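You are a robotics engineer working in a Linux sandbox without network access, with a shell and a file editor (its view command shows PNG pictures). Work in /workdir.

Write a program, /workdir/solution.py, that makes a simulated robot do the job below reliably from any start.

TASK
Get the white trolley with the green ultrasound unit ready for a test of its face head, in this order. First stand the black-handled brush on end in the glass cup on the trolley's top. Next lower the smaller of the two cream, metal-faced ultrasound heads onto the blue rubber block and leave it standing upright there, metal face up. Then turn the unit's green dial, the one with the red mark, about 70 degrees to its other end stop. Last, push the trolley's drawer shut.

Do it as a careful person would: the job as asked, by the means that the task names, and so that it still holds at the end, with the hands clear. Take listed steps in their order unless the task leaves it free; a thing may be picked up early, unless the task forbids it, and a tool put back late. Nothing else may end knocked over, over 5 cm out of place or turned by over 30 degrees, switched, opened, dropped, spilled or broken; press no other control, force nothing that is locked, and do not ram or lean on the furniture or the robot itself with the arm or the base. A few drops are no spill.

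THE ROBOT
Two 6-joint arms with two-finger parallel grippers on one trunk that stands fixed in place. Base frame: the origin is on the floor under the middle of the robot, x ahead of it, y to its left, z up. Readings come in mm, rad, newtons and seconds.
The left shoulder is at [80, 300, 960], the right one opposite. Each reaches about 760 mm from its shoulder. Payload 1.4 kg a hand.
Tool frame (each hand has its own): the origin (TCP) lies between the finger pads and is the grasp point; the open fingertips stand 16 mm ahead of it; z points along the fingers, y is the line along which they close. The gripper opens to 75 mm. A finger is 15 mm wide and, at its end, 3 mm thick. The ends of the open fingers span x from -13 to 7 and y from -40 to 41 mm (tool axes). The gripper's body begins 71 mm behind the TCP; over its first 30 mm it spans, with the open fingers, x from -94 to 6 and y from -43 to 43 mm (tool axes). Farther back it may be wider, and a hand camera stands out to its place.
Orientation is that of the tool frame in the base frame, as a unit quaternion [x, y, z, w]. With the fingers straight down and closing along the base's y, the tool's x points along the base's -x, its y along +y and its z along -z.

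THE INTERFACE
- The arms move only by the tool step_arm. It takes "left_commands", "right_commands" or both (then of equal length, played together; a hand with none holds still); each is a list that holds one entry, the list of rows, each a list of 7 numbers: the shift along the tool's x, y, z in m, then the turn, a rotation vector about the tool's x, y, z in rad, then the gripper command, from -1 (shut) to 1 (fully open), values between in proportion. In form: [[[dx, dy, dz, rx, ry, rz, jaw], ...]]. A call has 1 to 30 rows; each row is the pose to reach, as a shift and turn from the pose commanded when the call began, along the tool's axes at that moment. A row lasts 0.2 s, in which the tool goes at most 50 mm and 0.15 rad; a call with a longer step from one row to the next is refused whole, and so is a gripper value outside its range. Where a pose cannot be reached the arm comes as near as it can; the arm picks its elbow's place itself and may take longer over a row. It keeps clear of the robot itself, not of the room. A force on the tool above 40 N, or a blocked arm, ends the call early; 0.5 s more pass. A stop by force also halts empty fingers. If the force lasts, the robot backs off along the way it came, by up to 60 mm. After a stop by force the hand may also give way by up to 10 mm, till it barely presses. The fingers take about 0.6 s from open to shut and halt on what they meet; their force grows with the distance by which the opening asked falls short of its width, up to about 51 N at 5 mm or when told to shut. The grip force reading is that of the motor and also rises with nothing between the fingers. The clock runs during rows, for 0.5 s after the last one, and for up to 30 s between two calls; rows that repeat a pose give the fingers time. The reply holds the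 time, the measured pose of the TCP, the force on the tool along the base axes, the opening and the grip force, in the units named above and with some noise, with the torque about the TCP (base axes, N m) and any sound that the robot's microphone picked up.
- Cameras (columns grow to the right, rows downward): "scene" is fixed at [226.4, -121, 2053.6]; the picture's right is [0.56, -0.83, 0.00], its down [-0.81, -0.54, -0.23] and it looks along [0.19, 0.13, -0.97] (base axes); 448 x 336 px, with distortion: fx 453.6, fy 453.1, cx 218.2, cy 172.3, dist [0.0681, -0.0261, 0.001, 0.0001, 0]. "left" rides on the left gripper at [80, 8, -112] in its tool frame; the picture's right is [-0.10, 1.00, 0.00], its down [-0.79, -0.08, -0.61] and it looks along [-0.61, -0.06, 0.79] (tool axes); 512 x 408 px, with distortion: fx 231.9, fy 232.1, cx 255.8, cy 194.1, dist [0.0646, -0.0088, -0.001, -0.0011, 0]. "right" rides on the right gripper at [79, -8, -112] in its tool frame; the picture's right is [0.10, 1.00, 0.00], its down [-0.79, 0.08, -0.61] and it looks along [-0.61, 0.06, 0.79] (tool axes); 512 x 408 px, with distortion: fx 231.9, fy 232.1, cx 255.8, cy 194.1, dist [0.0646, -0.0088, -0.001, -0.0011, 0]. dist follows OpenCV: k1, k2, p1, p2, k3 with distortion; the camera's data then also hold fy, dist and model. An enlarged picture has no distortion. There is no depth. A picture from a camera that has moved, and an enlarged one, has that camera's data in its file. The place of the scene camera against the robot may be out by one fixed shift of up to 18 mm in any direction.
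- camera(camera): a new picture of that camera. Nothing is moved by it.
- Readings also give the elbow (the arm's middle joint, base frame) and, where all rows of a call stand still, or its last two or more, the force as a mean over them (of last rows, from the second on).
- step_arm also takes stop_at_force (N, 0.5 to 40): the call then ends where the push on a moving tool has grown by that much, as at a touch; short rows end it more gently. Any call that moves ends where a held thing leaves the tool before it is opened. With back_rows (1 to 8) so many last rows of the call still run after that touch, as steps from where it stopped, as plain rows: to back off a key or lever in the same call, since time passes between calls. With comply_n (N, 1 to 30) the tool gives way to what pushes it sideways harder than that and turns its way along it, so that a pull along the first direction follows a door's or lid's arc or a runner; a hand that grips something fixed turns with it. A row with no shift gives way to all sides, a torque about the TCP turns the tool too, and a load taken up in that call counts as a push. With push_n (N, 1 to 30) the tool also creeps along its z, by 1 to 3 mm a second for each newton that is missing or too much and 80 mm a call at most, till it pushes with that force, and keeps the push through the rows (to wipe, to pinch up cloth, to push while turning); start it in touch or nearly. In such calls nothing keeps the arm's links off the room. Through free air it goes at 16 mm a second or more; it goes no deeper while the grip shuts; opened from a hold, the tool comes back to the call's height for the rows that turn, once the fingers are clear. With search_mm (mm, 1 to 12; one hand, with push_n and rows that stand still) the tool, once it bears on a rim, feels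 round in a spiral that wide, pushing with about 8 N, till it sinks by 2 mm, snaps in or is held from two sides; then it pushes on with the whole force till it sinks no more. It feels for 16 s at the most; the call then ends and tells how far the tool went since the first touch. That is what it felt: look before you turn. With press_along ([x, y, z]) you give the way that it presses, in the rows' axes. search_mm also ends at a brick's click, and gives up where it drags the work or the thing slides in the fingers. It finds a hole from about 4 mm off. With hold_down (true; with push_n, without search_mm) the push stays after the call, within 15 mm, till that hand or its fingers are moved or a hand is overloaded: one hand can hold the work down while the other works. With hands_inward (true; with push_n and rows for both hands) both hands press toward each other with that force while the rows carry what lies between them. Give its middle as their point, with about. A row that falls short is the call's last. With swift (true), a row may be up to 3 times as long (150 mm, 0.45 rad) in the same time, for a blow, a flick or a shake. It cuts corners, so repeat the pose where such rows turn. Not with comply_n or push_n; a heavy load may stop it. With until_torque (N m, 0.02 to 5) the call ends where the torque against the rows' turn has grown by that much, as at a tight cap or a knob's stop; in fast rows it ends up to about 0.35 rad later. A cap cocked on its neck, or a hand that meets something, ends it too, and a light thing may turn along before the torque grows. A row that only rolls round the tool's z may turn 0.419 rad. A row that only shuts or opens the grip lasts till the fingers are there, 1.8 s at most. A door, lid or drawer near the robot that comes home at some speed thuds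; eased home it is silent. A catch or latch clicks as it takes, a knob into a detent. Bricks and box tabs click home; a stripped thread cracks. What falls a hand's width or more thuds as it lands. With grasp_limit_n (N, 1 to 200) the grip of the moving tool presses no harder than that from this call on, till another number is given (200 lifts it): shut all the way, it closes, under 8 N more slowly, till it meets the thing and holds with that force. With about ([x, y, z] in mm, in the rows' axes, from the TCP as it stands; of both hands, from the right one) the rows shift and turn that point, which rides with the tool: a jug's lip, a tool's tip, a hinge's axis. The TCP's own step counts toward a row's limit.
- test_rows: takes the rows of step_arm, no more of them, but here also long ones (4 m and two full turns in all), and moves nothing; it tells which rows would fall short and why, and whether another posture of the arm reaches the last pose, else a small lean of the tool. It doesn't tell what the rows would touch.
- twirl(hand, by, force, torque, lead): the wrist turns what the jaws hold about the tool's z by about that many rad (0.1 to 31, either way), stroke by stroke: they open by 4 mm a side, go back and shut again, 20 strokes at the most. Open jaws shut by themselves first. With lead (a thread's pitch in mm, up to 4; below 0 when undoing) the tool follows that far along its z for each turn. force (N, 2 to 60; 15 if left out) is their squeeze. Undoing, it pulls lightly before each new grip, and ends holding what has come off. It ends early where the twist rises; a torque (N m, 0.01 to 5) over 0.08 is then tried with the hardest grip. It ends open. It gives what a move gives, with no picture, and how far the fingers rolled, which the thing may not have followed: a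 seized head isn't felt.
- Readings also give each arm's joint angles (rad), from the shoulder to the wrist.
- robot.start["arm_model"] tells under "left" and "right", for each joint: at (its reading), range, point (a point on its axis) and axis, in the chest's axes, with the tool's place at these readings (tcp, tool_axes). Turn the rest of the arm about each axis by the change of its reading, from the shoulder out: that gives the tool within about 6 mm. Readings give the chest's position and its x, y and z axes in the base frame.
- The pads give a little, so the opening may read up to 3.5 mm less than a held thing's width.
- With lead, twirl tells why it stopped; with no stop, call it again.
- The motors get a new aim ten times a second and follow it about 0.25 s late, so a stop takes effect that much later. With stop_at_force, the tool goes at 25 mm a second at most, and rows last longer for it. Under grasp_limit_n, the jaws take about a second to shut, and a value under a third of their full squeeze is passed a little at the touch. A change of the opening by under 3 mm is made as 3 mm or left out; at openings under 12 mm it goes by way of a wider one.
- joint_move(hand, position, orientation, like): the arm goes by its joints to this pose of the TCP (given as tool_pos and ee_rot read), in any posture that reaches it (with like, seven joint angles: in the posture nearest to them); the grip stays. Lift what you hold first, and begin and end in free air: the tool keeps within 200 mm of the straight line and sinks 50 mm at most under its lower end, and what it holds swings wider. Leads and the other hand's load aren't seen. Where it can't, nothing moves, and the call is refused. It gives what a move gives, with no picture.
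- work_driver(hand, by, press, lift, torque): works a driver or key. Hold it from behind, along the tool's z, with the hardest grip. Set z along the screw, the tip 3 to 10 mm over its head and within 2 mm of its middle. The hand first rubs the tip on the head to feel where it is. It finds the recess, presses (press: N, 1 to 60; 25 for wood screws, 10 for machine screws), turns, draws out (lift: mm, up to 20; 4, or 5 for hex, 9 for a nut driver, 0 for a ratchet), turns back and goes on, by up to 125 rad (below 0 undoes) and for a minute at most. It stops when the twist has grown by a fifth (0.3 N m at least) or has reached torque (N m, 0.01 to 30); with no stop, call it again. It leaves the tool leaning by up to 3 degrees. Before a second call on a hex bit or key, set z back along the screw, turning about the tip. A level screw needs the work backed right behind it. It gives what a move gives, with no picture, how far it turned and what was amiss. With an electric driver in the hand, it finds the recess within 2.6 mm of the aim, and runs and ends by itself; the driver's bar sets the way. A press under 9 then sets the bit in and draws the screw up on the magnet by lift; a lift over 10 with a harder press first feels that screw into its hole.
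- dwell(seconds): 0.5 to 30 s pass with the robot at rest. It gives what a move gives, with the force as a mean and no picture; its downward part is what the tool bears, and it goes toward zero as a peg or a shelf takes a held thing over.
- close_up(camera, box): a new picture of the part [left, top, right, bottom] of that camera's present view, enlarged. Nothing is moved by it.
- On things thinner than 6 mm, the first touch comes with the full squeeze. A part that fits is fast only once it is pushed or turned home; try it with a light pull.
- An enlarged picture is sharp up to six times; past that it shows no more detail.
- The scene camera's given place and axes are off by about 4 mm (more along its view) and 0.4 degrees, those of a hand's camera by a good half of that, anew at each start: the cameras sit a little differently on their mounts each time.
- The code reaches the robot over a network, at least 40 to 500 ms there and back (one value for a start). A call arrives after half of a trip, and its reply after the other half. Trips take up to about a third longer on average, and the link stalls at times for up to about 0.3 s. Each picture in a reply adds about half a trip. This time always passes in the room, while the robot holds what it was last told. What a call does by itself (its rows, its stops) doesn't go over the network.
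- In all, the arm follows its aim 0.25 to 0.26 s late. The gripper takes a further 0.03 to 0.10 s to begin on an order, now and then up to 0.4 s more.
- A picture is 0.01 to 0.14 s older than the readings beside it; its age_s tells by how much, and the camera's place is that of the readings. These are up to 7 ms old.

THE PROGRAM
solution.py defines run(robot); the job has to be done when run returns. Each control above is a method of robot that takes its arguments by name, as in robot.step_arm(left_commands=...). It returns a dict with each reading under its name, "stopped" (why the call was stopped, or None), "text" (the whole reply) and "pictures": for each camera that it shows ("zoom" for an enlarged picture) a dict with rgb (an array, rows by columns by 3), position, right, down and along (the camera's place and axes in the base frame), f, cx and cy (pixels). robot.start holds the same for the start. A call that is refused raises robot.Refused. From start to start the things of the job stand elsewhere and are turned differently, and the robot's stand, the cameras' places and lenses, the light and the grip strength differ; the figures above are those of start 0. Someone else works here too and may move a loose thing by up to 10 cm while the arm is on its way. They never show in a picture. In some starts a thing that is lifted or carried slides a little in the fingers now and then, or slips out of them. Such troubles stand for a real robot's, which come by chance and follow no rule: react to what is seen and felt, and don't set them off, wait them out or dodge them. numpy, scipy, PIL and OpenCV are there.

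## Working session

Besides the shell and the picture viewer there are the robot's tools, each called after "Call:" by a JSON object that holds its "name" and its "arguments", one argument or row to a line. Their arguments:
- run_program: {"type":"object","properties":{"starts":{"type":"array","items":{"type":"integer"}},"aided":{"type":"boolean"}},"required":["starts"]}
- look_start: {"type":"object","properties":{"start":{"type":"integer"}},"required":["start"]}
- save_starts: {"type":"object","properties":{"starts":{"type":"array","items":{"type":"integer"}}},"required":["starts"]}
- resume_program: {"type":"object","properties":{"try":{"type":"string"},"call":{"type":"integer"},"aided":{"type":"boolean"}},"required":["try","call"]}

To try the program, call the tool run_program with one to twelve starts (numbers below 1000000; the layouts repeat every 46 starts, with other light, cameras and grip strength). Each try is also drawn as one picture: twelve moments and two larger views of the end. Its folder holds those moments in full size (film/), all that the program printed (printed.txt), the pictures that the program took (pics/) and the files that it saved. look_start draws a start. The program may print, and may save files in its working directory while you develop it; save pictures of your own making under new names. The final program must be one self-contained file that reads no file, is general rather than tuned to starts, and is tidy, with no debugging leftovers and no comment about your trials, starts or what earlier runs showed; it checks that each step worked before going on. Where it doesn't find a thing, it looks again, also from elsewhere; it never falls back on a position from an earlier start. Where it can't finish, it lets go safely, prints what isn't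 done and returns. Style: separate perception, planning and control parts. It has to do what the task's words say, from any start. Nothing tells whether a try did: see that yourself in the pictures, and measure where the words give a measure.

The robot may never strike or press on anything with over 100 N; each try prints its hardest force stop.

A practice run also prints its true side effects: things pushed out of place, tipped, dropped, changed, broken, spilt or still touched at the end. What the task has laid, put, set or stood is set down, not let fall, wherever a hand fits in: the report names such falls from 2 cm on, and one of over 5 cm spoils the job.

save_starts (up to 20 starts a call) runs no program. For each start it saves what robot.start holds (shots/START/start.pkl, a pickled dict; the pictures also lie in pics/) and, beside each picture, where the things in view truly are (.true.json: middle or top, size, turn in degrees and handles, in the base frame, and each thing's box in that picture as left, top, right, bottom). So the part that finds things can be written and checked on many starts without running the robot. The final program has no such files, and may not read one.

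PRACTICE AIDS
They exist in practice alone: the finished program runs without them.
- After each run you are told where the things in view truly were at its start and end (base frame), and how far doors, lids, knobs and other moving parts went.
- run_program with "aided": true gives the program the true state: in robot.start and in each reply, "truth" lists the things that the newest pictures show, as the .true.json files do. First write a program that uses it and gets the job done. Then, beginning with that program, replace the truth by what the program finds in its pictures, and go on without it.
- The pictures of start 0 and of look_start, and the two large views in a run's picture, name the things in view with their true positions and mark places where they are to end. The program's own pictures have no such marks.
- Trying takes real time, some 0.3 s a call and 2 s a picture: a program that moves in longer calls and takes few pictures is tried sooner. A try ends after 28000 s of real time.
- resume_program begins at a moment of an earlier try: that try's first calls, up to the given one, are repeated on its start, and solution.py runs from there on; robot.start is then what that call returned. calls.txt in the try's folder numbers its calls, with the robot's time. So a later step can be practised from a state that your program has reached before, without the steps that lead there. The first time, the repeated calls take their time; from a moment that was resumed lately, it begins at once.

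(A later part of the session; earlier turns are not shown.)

```bash
cd /workdir && cat src/3_views.py src/4_things.py
```

```text
# ======================================================================================================================
# Perception: pictures, and where their camera stands against the trolley
# ======================================================================================================================

class Picture:
    """An undistorted picture. Colour is held as log brightness, greenness and blueness."""

    def __init__(self, data):
        self.f, self.centre = data['f'], np.array([data['cx'], data['cy']])
        self.size = np.array(data['rgb'].shape[1::-1])
        self.given = given_pose(data)
        red, green, blue = np.moveaxis(np.log(cv2.GaussianBlur(data['rgb'].astype(np.float32), (0, 0), 0.7) + 12), 2, 0)
        self.colour = np.dstack([(red + green + blue) / 3, green - (red + blue) / 2, blue - red])
        self.cover = np.full(red.shape, 1e4, np.float32)
        self.pose, self.screens = None, np.zeros((0, 6))

    def project(self, points, camera=None):
        """Pixels and depths of points."""
        local = carry(inverse(self.pose if camera is None else camera), points)
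        return local[..., :2] / np.maximum(local[..., 2:], 1.) * self.f + self.centre, local[..., Z]

    def rays(self, pixels, camera):
        return np.concatenate([(pixels - self.centre) / self.f, np.ones_like(pixels[..., :1])], -1) @ camera[:3, :3].T

    def conceal(self, camera, balls, hulls=()):
        """Notes the depth of what stands in the way: balls, and convex hulls close to the camera."""
        pixels, depths = self.project(balls[:, :3], camera)
        layer = np.full_like(self.cover, 1e4)
        for k in np.argsort(-depths):
            slant = np.hypot(1, length(pixels[k] - self.centre) / self.f)
            if depths[k] > balls[k, 3] + 10 and np.abs(pixels[k]).max() < 5000:
                radius = balls[k, 3] * self.f / depths[k] * slant + 2
                cv2.circle(layer, pixels[k].astype(int).tolist(), int(radius), float(depths[k]), -1)
        for hull in hulls:
            outline = cv2.convexHull(np.clip(self.project(hull, camera)[0], -8000, 8000).astype(np.int32))
            cv2.fillConvexPoly(layer, outline, 0.)
            cv2.polylines(layer, [outline], True, 0., int(self.f / 35) + 1)
        self.cover = np.minimum(self.cover, layer)


def given_pose(data):
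    axes = np.stack([data['right'], data['down'], data['along']], 1)
    return pose(Rotation.from_matrix(axes).as_matrix(), data['position'])


def sample(image, pixels, smooth=True):
    """Values of an image at pixels; zero outside it."""
    flat = pixels.reshape(-1, 2).astype(np.float32)
    padded = np.concatenate([flat, np.zeros((1024 - len(flat) % 1024, 2), np.float32)]).reshape(-1, 1024, 2)
    values = cv2.remap(image, padded, None, cv2.INTER_LINEAR if smooth else cv2.INTER_NEAREST)
    return values.reshape((-1,) + image.shape[2:])[:len(flat)].reshape(pixels.shape[:-1] + image.shape[2:])


def box_outline(box, rounding, eye, step):
    """Points of a rounded box's outline as seen from the eye, each with its direction and outward normal."""
    low, high = np.array(box[::2], float) + rounding, np.array(box[1::2], float) - rounding
    pieces = [np.zeros((0, 3, 3))]
    for axis in (X, Y, Z):
        across, count = [(axis + 1) % 3, (axis + 2) % 3], int((high[axis] - low[axis]) / step)
        for corner in grid((-1, 1), (-1, 1)):
            centre = np.where(corner > 0, high[across], low[across])
            to_eye = eye[across] - centre
            for side in (-1, 1):
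                angle = np.arctan2(to_eye[1], to_eye[0]) + side * np.arccos(min(rounding / length(to_eye), 1))
                normal = np.array([np.cos(angle), np.sin(angle)])
                if count > 0 and (normal * corner > 0).all():
                    piece = np.zeros((count, 3, 3))
                    piece[:, 0, axis] = low[axis] + (np.arange(count) + .5) * (high[axis] - low[axis]) / count
                    piece[:, 0, across], piece[:, 1, axis], piece[:, 2, across] = centre + rounding * normal, 1, normal
                    pieces.append(piece)
    return np.concatenate(pieces)


def knob_outline(front, depth, radius, eye):
    """The outline of a round knob that stands out from the panel."""
    angle = np.arange(16) * np.pi / 8
    normal = vectors(np.cos(angle), 0, np.sin(angle))
    points = front + radius * normal + np.outer(normal @ (eye - front) > 0, (0, depth, 0))
    return np.stack([points, np.cross(normal, (0, 1, 0)), normal], 1)


def landmarks(eye, step, screens):
    """The trolley's edges that show from the eye, and the colour step that each should have from outside in."""
    board = box_outline(BOARD, 1, eye, step)
    parts = [(box_outline(UNIT, 12.8, eye, step), (0, 8, 0)),
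             (box_outline(PANEL, 0, eye, step), (1, -5, 0)),
             (box_outline(SCREEN, 0, eye, step), (-0.8, 0, 0)),
             (board[(board[:, 0, Y] < 0) & (board[:, 1, X] > 0)], (3, 0, 0)),
             (knob_outline(DIAL, 18.5, DIAL_RADIUS, eye), (-0.6, 2, 0)),
             (knob_outline(BUTTONS[0], 3.2, 10.5, eye), (-0.6, 2, 0))]
    edges = np.concatenate([outline for outline, _ in parts])
    contrast = np.concatenate([np.tile(colour, (len(outline), 1)) for outline, colour in parts])
    solids = np.r_[np.array([UNIT, BOARD, MONITOR] + RAILS + POSTS) + [5, -5] * 3, screens]
    shown = ray_entry(eye, edges[:, 0] - eye, solids).min(1) > 1
    return edges[shown], contrast[shown].astype(np.float32)


class Edges:
    """The trolley's landmarks as one picture should show them from a camera pose."""

    def __init__(self, picture, camera, step=8., margin=60):
        edges, contrast = landmarks(camera[:3, 3], step, picture.screens)
        pixels, depth = picture.project(edges[:, 0], camera)
        along, outward = (picture.project(edges[:, 0] + edges[:, k], camera)[0] - pixels for k in (1, 2))
        normal = unit(along[:, ::-1] * (1, -1))
        keep = (depth > 30) & (pixels > -margin).all(1) & (pixels < picture.size + margin).all(1)
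        self.picture, self.camera = picture, camera
        self.points, self.contrast = edges[keep, 0], contrast[keep]
        self.pixels, self.depth = pixels[keep], depth[keep]
        self.normal = (normal * np.sign((normal * outward).sum(1, keepdims=True)))[keep]
        self.share = np.minimum(length(along)[keep] * step / 6, 1)

    def scores(self, cameras, gap):
        """How well the edges show for each of many camera poses near this one."""
        pixels, depth = self.picture.project(self.points, cameras)
        inner, outer = pixels - gap * self.normal, pixels + gap * self.normal
        step = ((sample(self.picture.colour, inner) - sample(self.picture.colour, outer)) * self.contrast).sum(-1)
        shown = np.minimum(sample(self.picture.cover, inner), sample(self.picture.cover, outer)) > depth
        return (np.clip(step - 0.15, -0.15, 0.6) * shown) @ self.share

    def offsets(self, reach):
        """For each edge point: pixels to the nearest fitting colour step, its clearness, and whether it is in view."""
        steps = np.arange(-reach - 3, reach + 4)
        line = self.pixels[:, None] + steps[:, None] * self.normal[:, None]
        along = self.normal[:, None, ::-1] * (1.5, -1.5)
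        colour = np.mean([sample(self.picture.colour, line + k * along) for k in (-1, 0, 1)], 0)
        level = (colour * self.contrast[:, None]).sum(-1)
        free = np.all([sample(self.picture.cover, line + k * along, False) > self.depth[:, None] for k in (-2, 2)], 0)
        fall = (level[:, :-4] + level[:, 1:-3] - level[:, 3:-1] - level[:, 4:]) / 2
        free = free[:, :-6] & free[:, 3:-3] & free[:, 6:]
        middle = fall[:, 1:-1]
        peaks = free & (middle >= fall[:, :-2]) & (middle > fall[:, 2:]) & (middle > 0.2)
        merit = peaks * np.minimum(middle, 0.8 + 0.1 * middle) * np.exp(-0.5 * (steps[3:-3] / reach) ** 2)
        best, rows = merit.argmax(1), np.arange(len(merit))
        before, peak, after = fall[rows, best], fall[rows, best + 1], fall[rows, best + 2]
        offset = best - reach + np.clip(0.5 * (before - after) / np.minimum(before - 2 * peak + after, -1e-6), -1, 1)
        return offset, peaks[rows, best] * np.clip((peak - 0.2) / 0.4, 0, 1), free[:, reach]

    def slopes(self):
        """Pixels that each edge moves outward for a nudge of the camera."""
        sideways = (self.normal * (self.pixels - self.picture.centre)).sum(1) / self.picture.f
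        pull = self.picture.f / self.depth[:, None] * np.c_[self.normal, -sideways] @ self.camera[:3, :3].T
        return np.c_[np.cross(pull, self.points - self.camera[:3, 3]), -pull]


Alignment = namedtuple('Alignment', 'camera information count share')


def align(picture, guess, doubt, rng):
    """Fits the camera's pose to the trolley's edges, given a guess and its covariance.

    Returns the pose, the information that the edges gave, and the count and share of edge points that fit."""
    edges = Edges(picture, guess, 12.)
    change, root = np.zeros(6), np.linalg.cholesky(doubt)
    if len(edges.points) < 15:
        return Alignment(guess, np.zeros((6, 6)), 0, 0.)
    blur = np.median(length(edges.slopes() @ root))
    if blur > 3:
        for scale, gap in ((1.2, 5), (0.5, 4), (0.2, 3)):
            tries = change + rng.normal(size=(2500, 6)) @ root.T * scale
            change = tries[edges.scores(nudged(guess, tries), gap).argmax()]
    prior = np.linalg.inv(doubt)
    for reach in (12, 9, 7, 5, 4, 3, 3) if blur > 3 else (6, 4, 3, 3):
        edges = Edges(picture, nudged(guess, change))
        offset, clear, shown = edges.offsets(reach)
        slopes, step = edges.slopes(), np.zeros(6)
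        for spread in np.geomspace(reach / 2, max(reach / 6, 0.6), 6):
            weight = clear * edges.share / ((1 + ((offset - slopes @ step) / spread) ** 2) * (1.2 + spread)) ** 2
            information = slopes.T @ (slopes * weight[:, None])
            step = np.linalg.solve(information + prior, slopes.T @ (weight * offset) - prior @ change)
        change = change + step
    fitting = edges.share @ ((clear > 0.1) & (np.abs(offset - slopes @ step) < 1.2))
    return Alignment(nudged(guess, change), information, fitting, fitting / max(edges.share @ shown, 1))


def guess_trolley(picture):
    """Likely poses of the trolley in the base frame, best first: its outline is tried around each green patch."""
    green = picture.colour[..., 1] > np.median(picture.colour[..., 1]) + 0.07
    _, _, stats, middles = cv2.connectedComponentsWithStats(cv2.erode(green.astype(np.uint8), np.ones((3, 3))))
    middle, eye, found = np.reshape(UNIT, (3, 2)).mean(1), picture.given[:3, 3], []
    for patch in 1 + np.argsort(-stats[1:, cv2.CC_STAT_AREA])[:3]:
        ray = picture.rays(middles[patch], picture.given)
        depth = (middle[Z] + 30 - eye[Z]) / min(ray[Z], -1e-3)
        spots = (eye + depth * ray)[:2] + grid(*[np.arange(-220, 221, 20)] * 2)
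        if length(spots).min() > 1200:
            continue
        for yaw in np.arange(0, 360, 5) * DEG:
            frames = shift(*spots.T) @ spin(Z, yaw) @ shift(-middle[X], -middle[Y])
            cameras = inverse(frames) @ picture.given
            edges = Edges(picture, cameras[len(spots) // 2], 24.)
            scores = edges.scores(cameras, max(14 * picture.f / depth, 2.5))
            found.append((scores.max(), frames[scores.argmax()]))
    return [frame for _, frame in sorted(found, key=lambda entry: -entry[0])[:3]]


OFFSET, BENDING, PLAY, WOBBLE, MOUNT, BASE = range(6)


def arm_errors():
    """An arm's errors as a table: their usual values, and a stack of independent ways in which they vary.

    A row holds a value for each joint (offset, bending per N m, play, wobble), or a nudge (hand camera, base).
    An offset in the wrist comes with a change at the base that leaves the fingertips near where they are read."""
    usual = np.array([[0] * 6, [0, .055, .05, .3, .67, 0], [-.145, -.04, -.01, -.01, -.05, -.03], [0] * 6, [0] * 6,
                      [-.19, -.66, 0, 0, 0, 0]])
    spread = np.array([[.2, .4, .35, 2.9, 1.5, 2.5], [0, .02, .02, .05, .2, .2], [.03] * 6, [.1, .1, .4, .1, .1, .1],
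                       [.22, .22, .2, 2.3, 1.8, 2.4], [.2, .4, .1, 2, 1.5, 2.5]])
    causes = np.diag(spread.ravel()).reshape(-1, 6, 6)
    causes[3, BASE, 3:] = 11.6, 0, -1.9
    causes[4, OFFSET, 0], causes[4, BASE] = .39, (.14, 0, 0, 0, 1.7, 0)
    causes[5, BASE, 3:] = 0, -1.4, 0
    units = np.full((6, 6), DEG)
    units[MOUNT:, 3:] = 1
    return (usual * units).ravel(), (causes * units).reshape(-1, 36)


class Calibration:
    """Estimates the trolley's pose, the cameras' mounts and what the joint readings miss, from aligned pictures."""
    TROLLEY, SCENE = slice(0, 3), slice(3, 9)
    ARMS = {'left': slice(9, 45), 'right': slice(45, 81)}
    NOISE = np.diag([0.06 * DEG] * 3 + [0.5] * 3) ** 2

    def __init__(self, trolley, arms, mounts):
        self.arms, self.mounts, self.records = arms, mounts, []
        usual, causes = arm_errors()
        place = [trolley[X, 3], trolley[Y, 3], np.arctan2(trolley[Y, X], trolley[X, X])]
        self.state = np.r_[place, np.zeros(6), usual, usual]
        self.causes = block_diag(np.diag([20, 20, 3 * DEG] + [0.4 * DEG] * 3 + [11] * 3), causes, causes)
        self.amounts, self.doubt = np.zeros(len(self.causes)), np.eye(len(self.causes))

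    def errors(self, side, row, state=None):
        return (self.state if state is None else state)[..., self.ARMS[side]][..., 6 * row:6 * row + 6]

    def base(self, side, state=None):
        """The move from where the readings put an arm to where it truly stands."""
        foot = shift(*self.arms[side].base)
        return nudged(foot, self.errors(side, BASE, state)) @ inverse(foot)

    def trolley(self, side=None, state=None):
        """The trolley's pose in the base frame, or in that frame as one arm has it."""
        x, y, yaw = (self.state if state is None else state)[..., self.TROLLEY].T
        return (inverse(self.base(side, state)) if side else np.eye(4)) @ shift(x, y) @ spin(Z, yaw)

    def offsets(self, side):
        return self.errors(side, OFFSET)

    def bias(self, side, q, way=0., state=None):
        """What to add to joint readings after moving that way."""
        offset, bending, play, wobble = (self.errors(side, row, state) for row in (OFFSET, BENDING, PLAY, WOBBLE))
        return offset + bending * self.arms[side].weight(q) + play * way + wobble * np.sin(q)

    def mount(self, side, state=None):
        return nudged(self.mounts[side], self.errors(side, MOUNT, state))

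    def camera(self, name, q, way, state):
        if name == 'scene':
            return inverse(self.trolley(None, state)) @ nudged(self.mounts[name], state[..., self.SCENE])
        tool = self.arms[name].tool(q + self.bias(name, q, way, state))
        return inverse(self.trolley(name, state)) @ tool @ self.mount(name, state)

    def linearised(self, name, q, way):
        cameras = self.camera(name, q, way, np.r_[[self.state], self.state + 1e-3 * self.causes])
        return cameras[0], difference(cameras[1:], cameras[0]).T / 1e-3

    def predict(self, name, q=None, way=None):
        """A camera's pose in the trolley's frame, and its covariance."""
        camera, slopes = self.linearised(name, q, way)
        return camera, slopes @ self.doubt @ slopes.T + 4 * self.NOISE

    def add(self, name, q, way, camera, information):
        """Takes in one aligned picture. Those from unlike postures count less, those that disagree for little."""
        self.records = [r for r in self.records if r[0] != name or (q is not None and np.abs(r[1] - q).max() > 1e-3)]
        self.records.append((name, q, way, camera, information))
        newest = {record[0]: record[1] for record in self.records}
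        for round_ in range(5):
            matrix, pull = np.eye(len(self.causes)), -self.amounts
            for name, q, way, camera, information in self.records:
                expected, slopes = self.linearised(name, q, way)
                noise = self.NOISE * (4 if q is None else 0.3 + 4 * min(length(q - newest[name]), 1))
                information = information @ np.linalg.inv(np.eye(6) + noise @ information)
                miss = difference(camera, expected)
                trust = 1 / (1 + miss @ information @ miss / 40) if round_ > 1 else 1
                matrix += trust * slopes.T @ information @ slopes
                pull += trust * slopes.T @ information @ miss
            self.doubt = np.linalg.inv(matrix)
            self.amounts, self.state = self.amounts + self.doubt @ pull, self.state + self.doubt @ pull @ self.causes

# ======================================================================================================================
# Perception: the things, found by matching coloured shapes
# ======================================================================================================================

def ramp(value, none, full):
    return np.clip((value - none) / (full - none), 0, 1)


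class View:
    """A picture whose camera pose is known, read as how well each pixel fits each named tint."""

    def __init__(self, picture, camera, white=None):
        picture.pose, self.picture, self.eye = camera, picture, camera[:3, 3]
        self.rays = picture.rays(np.dstack(np.meshgrid(*[np.arange(n) for n in picture.size])), camera)
        entry = ray_entry(self.eye, self.rays, SOLIDS)
        solid, depth = entry.argmin(-1), entry.min(-1)
        shown = depth < picture.cover
        self.depth = np.minimum(picture.cover, depth).astype(np.float32)
        self.before_unit = (shown & (solid == 0)).astype(np.float32)
        pale = picture.colour[shown & (solid >= 1) & (solid <= 4)]
        if white is None or len(pale) > 2000:
            pale = pale if len(pale) > 100 else picture.colour.reshape(-1, 3)
            white = np.median(pale[pale[:, 0] >= np.percentile(pale[:, 0], 60)], 0)
        self.white, self.tints = white, {}

    def behind(self, boxes):
        """The same view, with what lies behind these boxes left out."""
        view = copy.copy(self)
        if len(boxes):
            view.depth = np.minimum(self.depth, ray_entry(self.eye, self.rays, boxes).min(-1)).astype(np.float32)
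        return view

    def tint(self, name):
        if name not in self.tints:
            light, green, blue = np.moveaxis(self.picture.colour - self.white, 2, 0)
            tinged = ramp(green, .025, .06)
            self.tints[name] = {
                'plain': lambda: (1 - tinged) * ramp(np.abs(blue + .02), .2, .1) * ramp(light, -1.2, -.8),
                'sage': lambda: tinged * ramp(np.abs(blue), .2, .1),
                'blue': lambda: ramp(blue, .12, .26),
                'amber': lambda: ramp(blue, -.1, -.2) * ramp(green, -.035, -.01) * ramp(light, -.2, -.4),
                'clear': lambda: 1 - self.tint('amber'),
                'gold': lambda: ramp(blue, -.15, -.32) * ramp(green, .025, .055),
                'hair': lambda: ramp(blue, -.06, -.14) * ramp(light, -.8, -.5),
                'dark': lambda: ramp(self.hollows(light), .15, .55) * (1 - tinged) * ramp(blue, -.45, -.25),
                'black': lambda: ramp(light, -.5, -1.),
                'pale': lambda: 1 - self.tint('black'),
                'red': lambda: ramp(blue, -.15, -.4) * ramp(green, .12, .04)}[name]().astype(np.float32)
        return self.tints[name]

    def hollows(self, light):
        """How much darker each pixel is than its surroundings, for things up to a finger wide."""
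        near = np.percentile(self.depth[self.depth > 0], 10)
        size = int(np.clip(26 * self.picture.f / near, 7, 90)) | 1
        return cv2.morphologyEx(light, cv2.MORPH_BLACKHAT, np.ones((size, size), np.uint8))

    def compare(self, patches, poses, most):
        """Per pose and patch: area that faces the camera, area in view, area of the right tint, and evidence."""
        eyes, sums = carry(inverse(poses), [self.eye]), []
        for name, points, normals, area in patches:
            stride = max(round(sum(len(patch[1]) for patch in patches) / most), 1)
            points, normals = points[::stride], normals[::stride]
            pixels, depth = self.picture.project(points, inverse(poses) @ self.picture.pose)
            front = np.maximum((normals * unit(eyes - points)).sum(-1), 0) * area * stride
            shown = front * (sample(self.depth, pixels, False) > depth - 6) * (depth > 20)
            right = shown * sample(self.tint(name), pixels)
            telling = float(name != 'clear')
            if name in ('sage', 'plain'):
                before_unit = sample(self.before_unit, pixels)
                telling = 1 - before_unit if name == 'sage' else before_unit
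            sums.append([front.sum(-1), shown.sum(-1), right.sum(-1), (right * (1 + telling) - shown).sum(-1)])
        return np.array(sums)

    def trace(self, outline, poses):
        """Per pose: the length of the outline in view, and how much of it has an edge of the picture along it."""
        points, tangents, lengths = outline.seen_from(carry(inverse(poses), [self.eye]))
        cameras = inverse(poses) @ self.picture.pose
        pixels, depth = self.picture.project(points, cameras)
        across = unit(self.picture.project(points + tangents, cameras)[0] - pixels)[..., ::-1] * (1, -1)
        for side in (-3.5, 3.5):
            lengths = lengths * (sample(self.depth, pixels + side * across, False) > depth - 8) * (depth > 20)
        sharp = 0
        for gap in (1, 3):
            inner, outer = (sample(self.picture.colour, pixels + side * across) for side in (-gap, gap))
            step = length((inner - outer) * np.float32([1, 3, 1.5]))
            sharp = sharp + step / (step + 0.12) / 2
        return np.array([lengths.sum(-1), (lengths * sharp).sum(-1)])

    def evidence(self, shape, poses, most):
        total = self.compare(shape.patches, poses, most)[:, 3].sum(0)
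        return total + np.array([-9, 30]) @ self.trace(shape.outline, poses) if shape.outline else total


class Match:
    """The pose of a shape that best explains some views, out of a family of poses."""

    def __init__(self, views, shape, place, candidates, steps, rng, reluctance=0.):
        def evidence(values, most):
            parts = np.array_split(values, len(values) * (most + 400) // 400000 + 1)
            found = [weights @ [view.evidence(shape, place(*part.T), most) for view in views] for part in parts]
            return np.concatenate(found) - reluctance * length(values / steps)

        middle = place(*candidates.T)[:, :3, 3].mean(0)
        weights = np.array([1 / (1 + (length(view.eye - middle) / 350) ** 2) for view in views])
        scores, results = evidence(candidates, 250), []
        for _ in range(3):
            values = candidates[scores.argmax()]
            scores[(np.abs(candidates - values) < 3.5 * np.array(steps)).all(1)] = -np.inf
            spread = np.diag(np.square(steps, dtype=float))
            for _ in range(2 + 2 * len(steps)):
                tries = rng.multivariate_normal(values, spread, 30 * len(steps) + 10)
                better = tries[np.argsort(-evidence(tries, 1000))[:2 * len(steps) + 3]] - values
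                values, spread = values + better.mean(0), 0.3 * spread + 0.7 * better.T @ better / len(better)
            results.append((evidence(values[None], 5000)[0], values))
        self.score, self.values = max(results, key=lambda result: result[0])
        self.pose = place(*self.values)
        sums = np.array([view.compare(shape.patches, self.pose[None], 5000)[..., 0] for view in views])
        tints = np.array([patch[0] for patch in shape.patches])
        front, shown, right = np.stack([sums[:, tints == name, :3].sum(1) for name in dict.fromkeys(tints)], 1).T
        self.shown = (shown / (front + 1e-6)).max(1)
        self.fit = right @ weights / (shown @ weights + 1e-6)
        if shape.outline:
            shown, sharp = np.array([view.trace(shape.outline, self.pose[None])[:, 0] for view in views]).T
            self.shown = np.r_[self.shown, shown.max() / 400]
            self.fit = np.r_[self.fit, sharp @ weights / (shown @ weights + 1e-6)]

    def sure(self, shown, fit):
        """Whether enough of each tint and of the outline is in view, and enough of that looks right."""
        return bool((self.shown >= shown).all() and (self.fit >= fit).all())


def standing(x, y, yaw=0., z=TOP):
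    return shift(x, y, z) @ spin(Z, yaw)


def free_spots(step, radius):
    """Places on the trolley's top, beside or before the unit, for the middle of a thing."""
    spots = grid(np.arange(BOARD[0], BOARD[1], step), np.arange(BOARD[2], BOARD[3], step))
    return spots[(spots[:, X] < UNIT[0] - radius) | (spots[:, Y] < UNIT[2] - radius)]


def find_head(views, rng, z=TOP):
    return Match(views, HEAD, lambda x, y: standing(x, y, 0., z), free_spots(5, 15), (4, 4), rng)


def find_fallen_head(views, rng):
    def place(x, y, yaw):
        return shift(x, y, ground(y) + 21.5) @ spin(Z, yaw) @ spin(Y, 85.6 * DEG) @ shift(z=-80)

    spots = np.r_[free_spots(12, 15), grid(np.arange(-220, 221, 12), np.arange(-176, -16, 12))]
    candidates = np.concatenate([np.c_[spots, np.full(len(spots), yaw * DEG)] for yaw in range(0, 360, 15)])
    return Match(views, HEAD, place, candidates, (6, 6, 8 * DEG), rng)


def find_cup(views, rng):
    return Match(views, CUP, standing, free_spots(8, 25), (6, 6), rng)


def find_block(views, rng):
    spots = free_spots(10, 35)
    candidates = np.concatenate([np.c_[spots, np.full(len(spots), yaw * DEG)] for yaw in (-30, 0, 30)])
    return Match(views, BLOCK, standing, candidates, (7, 7, 10 * DEG), rng)


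def lying_brush(x, y, yaw):
    """The brush with its ferrule over a point and its bristles pointing that way."""
    z = ground(y - (FERRULE - BRUSH_LENGTH / 2) * np.sin(yaw)) + 5
    return shift(x, y, z) @ spin(Z, yaw) @ spin(Y, np.pi / 2) @ shift(z=-FERRULE)


def gold_rays(view):
    """Rays from the camera to the largest golden patches."""
    _, _, stats, middles = cv2.connectedComponentsWithStats((view.tint('gold') > .5).astype(np.uint8))
    largest = 1 + np.argsort(-stats[1:, cv2.CC_STAT_AREA])[:8]
    return view.picture.rays(middles[largest], view.picture.pose)


def find_lying_brush(views, rng):
    spots = [view.eye + ray * (z + 5 - view.eye[Z]) / ray[Z]
             for view in views for ray in gold_rays(view) if ray[Z] < 0 for z in (TOP, TRAY)]
    spots = [spot for spot in spots if spot[Z] > TOP or spot[Y] < 25] or [(0, 0)]
    candidates = np.array([(*spot[:2], yaw * DEG) for spot in spots for yaw in range(0, 360, 2)])
    return Match(views, BRUSH, lying_brush, candidates, (3, 3, 2 * DEG), rng)


def find_held(views, shape, tool, held, rng):
    """A thing between the fingers, which may have slid along the pads and pivoted on them."""
    def place(x, y, z, turn):
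        return tool @ shift(x, y, z + 8) @ spin(Y, turn) @ shift(z=-8) @ held

    candidates = grid(np.arange(-24, 25, 4), [0], np.arange(-8, 25, 4), np.arange(-30, 31, 3) * DEG)
    return Match(views, shape, place, candidates, (3, 1, 3, 2 * DEG), rng, 25)


def find_standing_brush(views, cup, bristles_down, rng):
    """The brush from a point of the cup's floor up through a point of its mouth."""
    def inside(x, y, z, radius):
        pull = radius / np.maximum(np.hypot(x, y), radius)
        return vectors(x * pull, y * pull, z)

    def place(x, y, mouth_x, mouth_y):
        foot, mouth = inside(x, y, CUP_FLOOR + 2, 27), inside(mouth_x, mouth_y, CUP_HEIGHT, 31)
        return cup @ facing(foot, mouth - foot, (1, 0, 0)) @ brush_end(bristles_down)

    x, y, around = grid(*[np.arange(-24, 25, 8)] * 2, np.arange(0, 360, 10) * DEG).T
    candidates = np.c_[x, y, 26 * np.cos(around), 26 * np.sin(around)][np.hypot(x, y) < 28]
    return Match(views, BRUSH, place, candidates, (5, 5, 3, 3), rng)


def brush_end(bristles_down):
    """The brush's frame moved to the end that goes into the cup."""
    return shift(z=BRUSH_LENGTH) @ spin(X, np.pi) if bristles_down else np.eye(4)


def on_front(point, turn=0.):
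    """A frame on the trolley's front: z toward the viewer, y up and then turned clockwise."""
    return pose(place=point) @ spin(X, np.pi / 2) @ spin(Z, -turn)


def find_mark(views):
    """How far clockwise from upright the dial's red mark points, by the most frontal view that shows all of it."""
    for view in sorted(views, key=lambda view: -unit(DIAL - view.eye)[Y]):
        sight = unit(DIAL - view.eye)
        depth = (DIAL[Y] - view.eye[Y]) / np.maximum(view.rays[..., Y], 1e-3)
        spots = view.eye + view.rays * depth[..., None] - DIAL
        red = (view.tint('red') > .5) & (length(spots) < 25) & (view.depth > depth - 15)
        if sight[Y] > 0.2 and red.sum() > 20:
            smear = MARK_HEIGHT * sight[[X, Z]] / sight[Y]
            squares, axes = np.linalg.eigh(12 * np.cov(spots[red][:, [X, Z]].T) - np.outer(smear, smear))
            if squares[0] < 4.5 ** 2 and 7 ** 2 < squares[1] < 13 ** 2:
                return np.arctan(axes[0, 1] / axes[1, 1])
    return None


def find_drawer(views, rng):
    return Match(views, DRAWER_KNOB, lambda out: on_front(KNOB - vectors(0, out, 0)),
                 grid(np.arange(-6, DRAWER_TRAVEL, 2)), [2], rng)
```

```bash
cd /workdir && cat src/5_planning.py
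```

```text
# ======================================================================================================================
# Planning
# ======================================================================================================================

Plan = namedtuple('Plan', 'cost index tools joints clearance')
Move = namedtuple('Move', 'cost side pick place')


def cheapest(options):
    return min(filter(None, options), key=lambda option: option.cost, default=None)


def post(x, y, low, high, radius, half=0.):
    """An obstacle: a box with its upright sides pushed out by a radius."""
    return [x - half, x + half, y - half, y + half, low, high, radius]


def obstacles(things, drawer):
    """What the arms keep clear of, by name, from the known poses of things and how far the drawer is out."""
    room = {
        'board': [[-280, 280, -14, 380, 0, TOP, 0]],
        'unit': [[-148, 238, 73, 309, TOP, 1033, 12], PANEL + [0]] + [post(b[X], 63, 846, 868, 0, 8) for b in BUTTONS],
        'dial': [[159, 181, 40, 59, 842, 864, 0]],
        'frame': [[-301, -280, -21, 385, 0, 825, 0], [280, 301, -21, 385, 0, 825, 0],
                  [-155, 235, 205, 290, 1033, 1195, 0], [-280, -160, 255, 380, TOP, 835, 0]],
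        'drawer': [[*wall, 0] for wall in drawer_walls(drawer)],
        'tray': [[-276, 276, DRAWER_FRONT[2] - drawer, -14, 637, TRAY + 13, 0]],
        'knob': [[-15, 15, KNOB[Y] - drawer, -14, 693, 723, 0]],
        'surroundings': [[-3000, 3000, 430, 3000, 0, 3000, 0], [380, 3000, -3000, 3000, 0, 3000, 0],
                         [-3000, 3000, -3000, 3000, 0, 590, 0]]}
    for name, frame in things.items():
        x, y, z = frame[:3, 3]
        if name == 'cup':
            room[name] = [post(x, y, z, z + CUP_HEIGHT, 32)]
        elif name == 'block':
            room[name] = [post(x, y, z, z + BLOCK_HEIGHT, 20, 28)]
        else:
            balls = carry_balls(frame, BALLS[name])
            room[name] = [post(x, y, z - r * .7, z + r * .7, r) for x, y, z, r in balls]
            if name == 'head' and not lies(frame):
                room['head margin'] = [post(x, y, z, z + HEAD_HEIGHT + 3, 30)]
    return room


class Planner:
    """Reach, clearance and routes of one arm, in true joint angles and the trolley's frame."""

    def __init__(self, arm, calibration, room, other, opening, load=NO_BALLS):
        self.arm, self.calibration, self.trolley = arm, calibration, calibration.trolley(arm.side)
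        self.room, self.other, self.opening, self.loaded = room, other, opening, len(load) > 0
        offsets = calibration.offsets(arm.side)
        self.low, self.high = arm.low + np.maximum(offsets, 0) + 0.04, arm.high + np.minimum(offsets, 0) - 0.04
        self.least_bend = 0.18 + max(offsets[2], 0)
        self.names = np.array([name for name, solids in room.items() for _ in solids])
        self.solids = np.array([solid for solids in room.values() for solid in solids], np.float32)
        x, y, z = calibration.mounts['scene'][:3, 3]
        self.trunk = np.array(TRUNK + [post(x, y, z - 100, z + 500, 90)], np.float32)
        fingers = finger_balls(opening)
        self.balls = LINK_BALLS + [np.concatenate([PALM_BALLS, fingers, load])]
        self.contact = np.r_[np.zeros(sum(map(len, LINK_BALLS)) + len(PALM_BALLS), bool),
                             (fingers[:, Z] > -35) & (not self.loaded), np.ones(len(load), bool)]

    def without(self, name, load=NO_BALLS):
        room = {key: solids for key, solids in self.room.items() if name not in key}
        return Planner(self.arm, self.calibration, room, self.other, self.opening, load)

    def holding(self, name, held):
        """The planner for when this thing is in the hand, at that pose in the tool's frame."""
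        return self.without(name, carry_balls(held, BALLS[name]))

    def tools(self, q):
        return inverse(self.trolley) @ self.arm.tool(q)

    def joints(self, tools):
        """Joint angles for tool poses, and how much (rad) is left to the nearest limit."""
        q, bend = self.arm.solve(self.trolley @ tools)
        return q, np.minimum(np.minimum(q - self.low, self.high - q).min(-1), (bend - self.least_bend) / 2)

    def clearance(self, q, touching=()):
        """The least gap to anything; the load, or else the fingertips, may meet what is named as touching."""
        balls = self.arm.balls(q, self.balls, inverse(self.trolley))
        gaps = solid_gaps(balls[..., :3], self.solids) - balls[..., 3:]
        gaps[..., np.outer(self.contact, np.isin(self.names, touching))] = 1e3
        return np.minimum(gaps.min((-1, -2)), np.minimum(self.own_clearance(q, 0), self.own_clearance(q, 1)))

    def own_clearance(self, q, as_read):
        """The least gap to the robot itself, either truly or as the robot reckons it from its readings."""
        balls, others = (arm.balls(angles - self.calibration.offsets(arm.side), ROUGH_BALLS) if as_read
                         else arm.balls(angles, ROUGH_BALLS, self.calibration.base(arm.side))
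                         for arm, angles in ((self.arm, q), self.other))
        upper, fore, hand = len(ROUGH_BALLS[0]), len(ROUGH_BALLS[1]), len(ROUGH_BALLS[-1])
        trunk = solid_gaps(balls[..., upper:, :3], self.trunk) - balls[..., upper:, 3:]
        return np.min([trunk.min((-1, -2)), ball_gaps(balls[..., upper:, :], others) - 10,
                       ball_gaps(balls[..., -hand:, :], balls[..., :upper + fore, :]) + 25], 0)

    def best(self, paths, costs, least, ample, touching=()):
        """The cheapest of many tool paths that can be reached and stay clear; tight ones cost more."""
        q, spare = self.joints(paths)
        spare = np.where((np.abs(np.diff(q, axis=1)) < 0.7).all((1, 2)), spare.min(1), -1)
        costs = costs + 12 * np.maximum(0.15 - spare, 0)
        order, plan = np.argsort(np.where(spare > 0, costs, np.inf))[:min((spare > 0).sum(), 2400)], None
        for first in range(0, len(order), 60):
            batch = order[first:first + 60]
            if plan and costs[batch[0]] >= plan.cost:
                break
            clear = self.clearance(q[batch], touching).min(1)
            total = np.where(clear > least, costs[batch] + 3 * ramp(clear, ample, least) ** 2, np.inf)
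            k = total.argmin()
            if total[k] < (plan.cost if plan else np.inf):
                plan = Plan(total[k], batch[k], paths[batch[k]], q[batch[k]], clear[k])
        return plan

    def route(self, start, goal, margin, rng):
        """Joint waypoints from start to goal that keep the margin, except close to tight ends; None if none."""
        ends, way = np.array([start, goal]), None
        room = np.minimum(self.clearance(ends), margin) - 4

        def free(q):
            return self.clearance(q) > np.minimum((room + 40 * length(q[:, None] - ends)).min(1), margin)

        def passable(a, b):
            q = np.linspace(a, b, int(np.abs(b - a).sum() / 0.04) + 2)
            return free(q[::6]).all() and free(q).all()

        def usable(nodes, count):
            nodes = np.clip(nodes, self.low + 0.02, self.high - 0.02)
            reached, spare = self.joints(self.tools(nodes))
            nodes = nodes[(spare > 0) & (np.abs(reached - nodes).max(1) < 1e-3)]
            return nodes[free(nodes)][:count]

        if passable(start, goal):
            return ends
        rounds = 3
        for spread in (.1, .2, .08, .5, .35, .15):
            guide = ends if way is None else way
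            away = self.tools(ends)[np.arange(80) % 2] @ shift(z=-rng.uniform(0, 280, 80))
            away = usable(self.joints(shift(*rng.normal((0, 0, 30), 150 * spread, (80, 3)).T) @ away)[0], 30)
            pool = np.r_[guide, away] if way is None else guide
            first = rng.integers(len(pool) - 1, size=200)
            between = pool[first] + rng.uniform(size=(200, 1)) * (pool[first + 1] - pool[first])
            nodes = np.r_[ends, guide[1:-1], away, usable(between + rng.normal(0, spread, between.shape), 35)]
            a, b = np.triu_indices(len(nodes), 1)
            middles, costs = (nodes[a] + nodes[b]) / 2, np.zeros((len(nodes),) * 2)
            costs[a, b] = np.where(free(middles), self.effort(nodes[b] - nodes[a], middles), 0)
            found = shortest_way(nodes, costs + costs.T, passable)
            way, rounds = (way, rounds) if found is None else (found, rounds - 1)
            if not rounds:
                break
        return way

    def effort(self, changes, middles):
        """The cost of legs of a route. A load is best kept low and over the trolley."""
        x, y, z = self.tools(middles)[:, :3, 3].T
        exposed = (np.maximum(z - 950, 0) + np.maximum(-y - 90, 0) + np.maximum(np.abs(x) - 270, 0)) / 100
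        return length(changes * [1.5, 1.5, 1.2, .8, .8, .5]) * (1 + exposed * (1 if self.loaded else 0.1)) + 0.3


def shortest_way(nodes, costs, passable):
    """The cheapest way from the first node to the second; a cost of 0 means no leg. Legs are checked as needed."""
    checked = set()
    for _ in range(400):
        before, way = dijkstra(costs, indices=1, return_predecessors=True)[1], [0]
        if before[0] < 0:
            break
        while way[-1] != 1:
            way.append(before[way[-1]])
        for a, b in zip(way, way[1:]):
            if (a, b) not in checked and not passable(nodes[a], nodes[b]):
                costs[a, b] = costs[b, a] = 0
                break
            checked.add((a, b))
        else:
            return nodes[way]
    return None


def ball_gaps(balls, others):
    """The least gap between two sets of balls."""
    apart = length(balls[..., :, None, :3] - others[..., None, :, :3])
    return (apart - balls[..., :, None, 3] - others[..., None, :, 3]).min((-1, -2))


def solid_gaps(points, solids):
    """Signed distance of points from each obstacle."""
    out = [np.maximum(solids[:, 2 * k] - points[..., k, None], points[..., k, None] - solids[:, 2 * k + 1])
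           for k in (X, Y, Z)]
    flat = np.hypot(np.maximum(out[X], 0), np.maximum(out[Y], 0)) + np.minimum(np.maximum(out[X], out[Y]), 0)
    flat -= solids[:, 6]
    return np.hypot(np.maximum(flat, 0), np.maximum(out[Z], 0)) + np.minimum(np.maximum(flat, out[Z]), 0)


def in_sight(eyes, targets, boxes):
    """For each eye and target: whether no box is between them."""
    return np.array([ray_entry(eye, targets - eye, boxes).min(-1) > 0.97 for eye in eyes])


def plan_view(planner, now, targets, boxes, margin, avoid, rng, distance=(200, 420), along=None):
    """A pose from which the hand's camera sees the targets past its own fingers, unlike the poses to avoid.

    It looks along the given line, either way, as far as it can."""
    count, middle = 5000, targets.mean(0)
    azimuth, rise = rng.uniform(0, 2 * np.pi, count), rng.uniform(15 * DEG, 75 * DEG, count)
    back = vectors(np.cos(azimuth) * np.cos(rise), np.sin(azimuth) * np.cos(rise), np.sin(rise))
    cameras = facing(middle + back * rng.uniform(*distance, (count, 1)), -back, rng.normal(size=(count, 3)))
    cameras = cameras @ spin(X, -rng.uniform(18, 28, count) * DEG)
    tools = cameras @ inverse(planner.calibration.mount(planner.arm.side))
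    q, spare = planner.joints(tools)
    if not (spare > 0.05).any():
        return None
    cameras, tools, q = cameras[spare > 0.05], tools[spare > 0.05], q[spare > 0.05]

    def seen(points):
        local = carry(inverse(cameras), points)
        across, down = np.moveaxis(local[..., :2] / np.maximum(local[..., 2:], 1), -1, 0)
        framed = (np.abs(across) < 0.95) & (np.abs(down) < 0.75) & ((down < -0.17) | (np.abs(across) > 0.75))
        return (framed & in_sight(cameras[:, :3, 3], points, boxes)).mean(1)

    marks = np.r_[grid(PANEL[:2], [55], PANEL[4:]), grid(UNIT[:2], [55], (790, 1030)), [[45, 50, 857]]]
    head_on = ramp(unit(marks[-1] - cameras[:, :3, 3])[:, Y], 0, 0.45)
    costs = 12 * (1 - seen(targets)) + 4 * (1 - seen(marks) * (1 + head_on) / 2) + 0.4 * length(q - now)
    costs += length(cameras[:, :3, 3] - middle) / 300 + 0.5 * length(q - planner.arm.rest)
    if along is not None:
        costs += 8 * (1 - np.abs(unit(cameras[:, :3, 3] - middle) @ along))
    for earlier in avoid:
        costs += 3 * np.exp(-length(q - earlier) ** 2 / 0.7)
    return planner.best(tools[:, None], costs, margin, margin + 15)


BRUSH_OPENING, HEAD_OPENING, NECK_OPENING, DIAL_OPENING, RUB_OPENING = 28., 70., 52., 44., 36.
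HOVER, WIDE_OPEN = 27., 205.


def plan_brush_pick(planner, brush, along, tilt, flip):
    """Down onto a lying brush, that far from the handle's end and with the fingers tilted toward that end."""
    lean = np.arange(-45, 46, 5) * DEG
    axis = facing(carry(brush, [(0, 0, along)])[0], brush[:3, Z], -UP) @ spin(Z, lean)
    hand = spin(Y, np.pi / 2 + tilt) @ spin(Z, flip) @ shift(x=1, z=-FINGERTIP)
    lowest = carry(axis @ hand, grid((-8, 6), (-8, 8), [FINGERTIP]))[..., Z].min(1)
    grasps = axis @ shift(x=(lowest - axis[:, Z, 3] + 5) / np.cos(lean)) @ hand
    above = pose(place=150 * UP if in_drawer(brush) else 70 * unit(UP - grasps[:, :3, Z])) @ grasps
    costs = (lean / (14 * DEG)) ** 2 + (tilt / (35 * DEG)) ** 2
    touching = ('tray',) if in_drawer(brush) else ('board', 'drawer')
    return planner.without('brush').best(slide(above, grasps, 6 if in_drawer(brush) else 3), costs, 4, 20, touching)


def overhang(name, frame):
    """How far a lying thing has to go toward the front to be out from under the unit or the trolley's top."""
    x, y, _, radius = carry_balls(frame, BALLS[name]).T
    edge = BOARD[2] if in_drawer(frame) else np.where(x > UNIT[0] - radius, PANEL[2], np.inf)
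    return max((y + radius + 4 - edge).max(), 0)


def plan_brush_drag(planner, brush):
    """Shut fingertips onto a brush that lies hard by the unit or under its edge, toward the front with it, and up."""
    planner, body = planner.without('brush'), carry(brush, BALLS['brush'][:, :3])
    around = planner.without('board').without('unit').without('drawer').solids
    drags = vectors((0, 35, -35, 70, -70), min(14 - body[:, Y].mean(), -20), 0)
    swept = body[:, None, None] + drags * np.linspace(.2, 1, 5)[:, None, None]
    drag = drags[np.minimum(solid_gaps(swept, around).min((0, 1, 3)), 14).argmax()]
    along, lean, swing, flip = grid(np.arange(10, 161, 10), np.arange(30, 71, 10) * DEG, np.arange(-45, 46, 15) * DEG,
                                    (0, np.pi)).T
    spots = carry(brush, vectors(0, 0, along))
    behind = np.minimum(UNIT[2] - 12 + 16 * lean - spots[:, Y], 6)
    on = pose(place=spots + vectors(0, behind, 7)) @ spin(Z, swing) @ spin(X, np.pi + lean) @ spin(Z, flip)
    on = on @ shift(x=1, z=-FINGERTIP)
    off = pose(place=drag) @ on
    paths = np.stack([shift(y=-55, z=45) @ on, shift(y=-8, z=9) @ on, on, off, shift(y=-5, z=45) @ off], 1)
    costs = ((along - 90) / 60) ** 2 + (swing / (30 * DEG)) ** 2 + ((lean - 50 * DEG) / (25 * DEG)) ** 2
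    costs += ((6 - behind) / 3) ** 2 + 1e3 * (behind < -3) + ramp(off[:, Y, 3], -15, -35) * 5
    plan = planner.best(paths, costs, 3, 15, ('board', 'unit', 'drawer'))
    return plan if plan and plan.cost < 1e3 else None


def plan_brush_place(planner, cup, held, bristles_down, now=None):
    """Down into the cup, to where the brush leans away from the block, then the hand back."""
    planner, held = planner.holding('brush', held), held @ brush_end(bristles_down)
    azimuth, lean, roll = grid(np.arange(0, 181, 30), (6, 13, 20), np.arange(0, 360, 15)).T * DEG
    turn = spin(Z, azimuth) @ spin(Y, lean) @ spin(Z, roll)
    foot = cup @ spin(Z, azimuth) @ shift(x=-45 * np.tan(lean), z=CUP_FLOOR + 3)
    above = cup @ shift(z=CUP_HEIGHT + 30) @ turn @ inverse(held)
    inside = pose(place=foot[:, :3, 3]) @ turn @ inverse(held)
    paths = np.concatenate([slide(above, inside, 3), (inside @ shift(z=-60))[:, None]], 1)
    costs = ((azimuth - np.pi / 2) / (80 * DEG)) ** 2 + ((lean - 12 * DEG) / (10 * DEG)) ** 2
    if now is not None:
        costs += length(planner.joints(above)[0] - now)
    return planner.best(paths, costs, 4, 20, ('cup', 'board', 'block'))


def plan_brush(planners, brush, cup, bristles_down):
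    """The arm and its way to pick up the brush, such that it can then be put into the cup."""
    options = []
    for planner in planners:
        for along, tilt, flip in grid((108, 124) + (140, 152) * bristles_down, np.arange(0, 51, 10) * DEG, (0, np.pi)):
            grip = (BRUSH_LENGTH - along, -tilt, flip) if bristles_down else (along, tilt, flip)
            pick = plan_brush_pick(planner, brush, *grip)
            place = pick and plan_brush_place(planner, cup, inverse(pick.tools[-1]) @ brush, bristles_down)
            awkward = 6 * bristles_down + max(along - 124, 0) / 20
            options.append(place and Move(pick.cost + place.cost + awkward, planner.arm.side, pick, place))
    return cheapest(options)


def plan_brush_shift(planners, brush, cup):
    """A move of the brush to another spot on the ledge; its cost includes the way on from there into the cup."""
    room, options = planners[0].without('brush').without('board').without('drawer'), []
    spots = [lying_brush(x, 8, yaw) for x, yaw in grid(np.arange(-20, 141, 40), (0, np.pi))]
    spots = [spot for spot in spots if solid_gaps(carry(spot, BALLS['brush'][:, :3]), room.solids).min() > 25]
    onward = [(plan_brush(planners, spot, cup, False), spot) for spot in spots]
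    for planner in planners:
        for grip in grid((55, 85, 115), np.arange(-30, 31, 15) * DEG, (0, np.pi)):
            pick = plan_brush_pick(planner, brush, *grip)
            for then, spot in onward:
                place = pick and then and plan_brush_pick(planner, spot, *grip)
                if place:
                    cost = 1 + pick.cost + length(place.joints[0] - pick.joints[0]) + place.cost / 3 + then.cost
                    options.append(Move(cost, planner.arm.side, pick, place))
    return cheapest(options)


def plan_head_carry(planner, head, block, held):
    """The upright head up, round the unit's corner, over the block and down on it, then the hand back."""
    turn = np.arange(-90, 91, 15) * DEG
    start, goal = head[:3, 3].copy(), block[:3, 3] + BLOCK_HEIGHT * UP
    if start[X] > UNIT[0] - 25:
        start[Y] = min(start[Y], PANEL[2] - 38)
    corner = np.array([min(start[X], UNIT[0] - 45), start[Y]])
    high = max(start[Z], goal[Z] + HOVER)
    stops = [(start, 0), ((*start[:2], high), 0), ((*corner, high), .5), ((*goal[:2], high), 1), (goal, 1)]
    yaw = np.arctan2(head[Y, X], head[X, X])
    paths = np.stack([shift(*place) @ spin(Z, yaw + turn * part) @ inverse(held) for place, part in stops], 1)
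    paths = np.concatenate([paths, paths[:, -1:] @ shift(z=-75)], 1)
    return planner.holding('head', held).best(paths, (turn / (70 * DEG)) ** 2, 3, 20, ('board', 'block'))


def head_grips(fallen):
    """Tool poses in the head's frame, and their costs. It stands best held by the collar, with the camera under the
    hand, where it sees the whole head. Lying, it is taken by the neck."""
    azimuth, pitch, flip = grid(np.arange(0, 360, 10 if fallen else 15), np.arange(5 if fallen else 35, 76, 10),
                                (0, 180)).T * DEG
    grips = shift(z=68 if fallen else 122) @ spin(Z, azimuth) @ spin(Y, np.pi / 2 + pitch) @ spin(Z, flip)
    if fallen:
        return grips @ shift(x=3, z=-6), ((pitch - 25 * DEG) / (25 * DEG)) ** 2
    return grips @ shift(x=8, z=4), ((pitch - 55 * DEG) / (25 * DEG)) ** 2 + 4 * (grips[:, Z, X] > 0)


def plan_head(planners, head, block):
    """The arm and its way to take the head such that it can then be set on the block; if fallen, it is stood up."""
    grips, costs = head_grips(lies(head))
    grasps, starts, touching, options = head @ grips, [head], ('head',), []
    paths = slide(grasps @ shift(z=-85), grasps, 3)
    if lies(head):
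        above = (TOP + 85 - head[Z, 3]) * UP - 25 * grasps[:, :3, Z]
        paths, costs = slide(pose(place=above) @ grasps, grasps, 6), costs + (grasps[:, Z, Y] / 0.3) ** 2
        starts = block @ shift(z=BLOCK_HEIGHT + HOVER) @ spin(Z, np.arange(0, 360, 15) * DEG)
        touching += ('tray' if in_drawer(head) else 'board',)
    for planner in planners:
        untried = costs.copy()
        for _ in range(30 if lies(head) else 8):
            pick = planner.without('margin').best(paths, untried, 4, 20, touching)
            if not pick or pick.cost > 1e3:
                break
            untried[pick.index] = 1e3
            place = cheapest(plan_head_carry(planner, start, block, inverse(grips[pick.index])) for start in starts)
            options.append(place and Move(pick.cost + place.cost, planner.arm.side, pick, place))
    return cheapest(options)


def plan_dial(planner, wanted):
    """In to pinch the dial, a stroke about its axis (clockwise above 0), as long as wanted if it can be, and out."""
    roll, tilt, stroke, bite = grid(np.arange(0, 360, 10) * DEG, np.arange(-60, 61, 10) * DEG,
                                    wanted * np.array([1, .7, .5, .35, .25]), (12, 8)).T
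    reach = 7 * np.abs(np.sin(tilt)) * np.cos(tilt)
    hand = spin(X, np.pi) @ shift(z=bite - reach) @ spin(Y, tilt) @ shift(x=1, z=-FINGERTIP)
    turning = np.stack([on_front(DIAL, roll + stroke * part) @ hand for part in np.linspace(0, 1, 7)], 1)
    paths = np.concatenate([turning[:, :1] @ shift(z=-60), turning, turning[:, -1:] @ shift(z=-45)], 1)
    costs = (tilt / (25 * DEG)) ** 2 + 8 * (1 - stroke / wanted) + (12 - bite) / 4
    return planner.best(paths, costs, 2, 8, ('dial',))


def plan_dial_rub(planner, way):
    """For a dial too far off to pinch: a finger down onto its top, across it (clockwise for 1), up and away."""
    pitch, slant, roll, near, stroke = grid(*[np.arange(*span) * DEG for span in ((2, 21, 2), (8, 25), (0, 21, 10))],
                                            (1, -2), (14, 11, 8, 6)).T
    hand = spin(Z, slant) @ spin(Y, np.pi / 2 + pitch) @ spin(Z, roll) @ shift(-6, -RUB_OPENING / 2 - 1.5, -FINGERTIP)
    first, last = (near, near + stroke)[::int(way)]
    stops = [(-45, -20, 35), (first, 0, 14), (first, 0, 0), (last, 0, 0), (last - 3, 0, 16), (-45, -20, 35)]
    paths = np.stack([shift(*(DIAL + (0, 6, DIAL_RADIUS))) @ shift(*stop) @ hand for stop in stops], 1)
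    return planner.best(paths, (14 - stroke) / 2 + (1 - near) / 2, 2, 10, ('dial',))


def plan_drawer_pull(planner, out, more):
    """Shut fingertips down behind the drawer's front, out with it, and up again."""
    x, swing, tilt, roll = grid(np.arange(-200, 201, 40), np.arange(-45, 46, 15) * DEG, np.arange(-30, 31, 15) * DEG,
                                np.arange(0, 360, 30) * DEG).T
    hook = shift(x, DRAWER_FRONT[3] - out + 24, 715) @ spin(Y, swing) @ spin(X, np.pi + tilt) @ spin(Z, roll)
    hook = hook @ shift(z=-FINGERTIP)
    paths = np.stack([shift(y=y, z=z) @ hook for y, z in ((0, 75), (0, 35), (0, 0), (-more - 18, 0), (5 - more, 0),
                                                         (5 - more, 75))], 1)
    costs = (swing / (30 * DEG)) ** 2 + ((tilt + 8 * DEG) / (12 * DEG)) ** 2 + (x / 150) ** 2 + hook[:, Y, X] + 1
    return planner.best(paths, costs, 6, 20, ('drawer',))


def plan_drawer(planner, out):
    """Shut fingertips against the drawer's front, along with it and a little beyond its shut place."""
    x, swing, pitch, roll = grid([-220, -150, -90, -45, 45, 90], np.arange(-60, 61, 15) * DEG,
                                 np.arange(0, 61, 15) * DEG, np.arange(0, 360, 45) * DEG).T
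    shut = shift(x, DRAWER_FRONT[2], 705) @ spin(Z, swing) @ spin(X, -np.pi / 2 - pitch) @ spin(Z, roll)
    shut = shut @ shift(z=-FINGERTIP)
    slant = np.arccos(shut[:, Y, Z])
    costs = (slant / (35 * DEG)) ** 2 + (x / 150) ** 2
    costs += np.where(planner.joints(shift(y=50) @ shut)[1] > 0, 0, 5)
    costs += np.where(planner.joints(shift(y=-out - 40) @ shut)[1] > 0, 0, 1e3)
    return planner.best(slide(shift(y=-out - 40) @ shut, shut, 4), costs, 8, 25, ('drawer', 'tray', 'board'))
```

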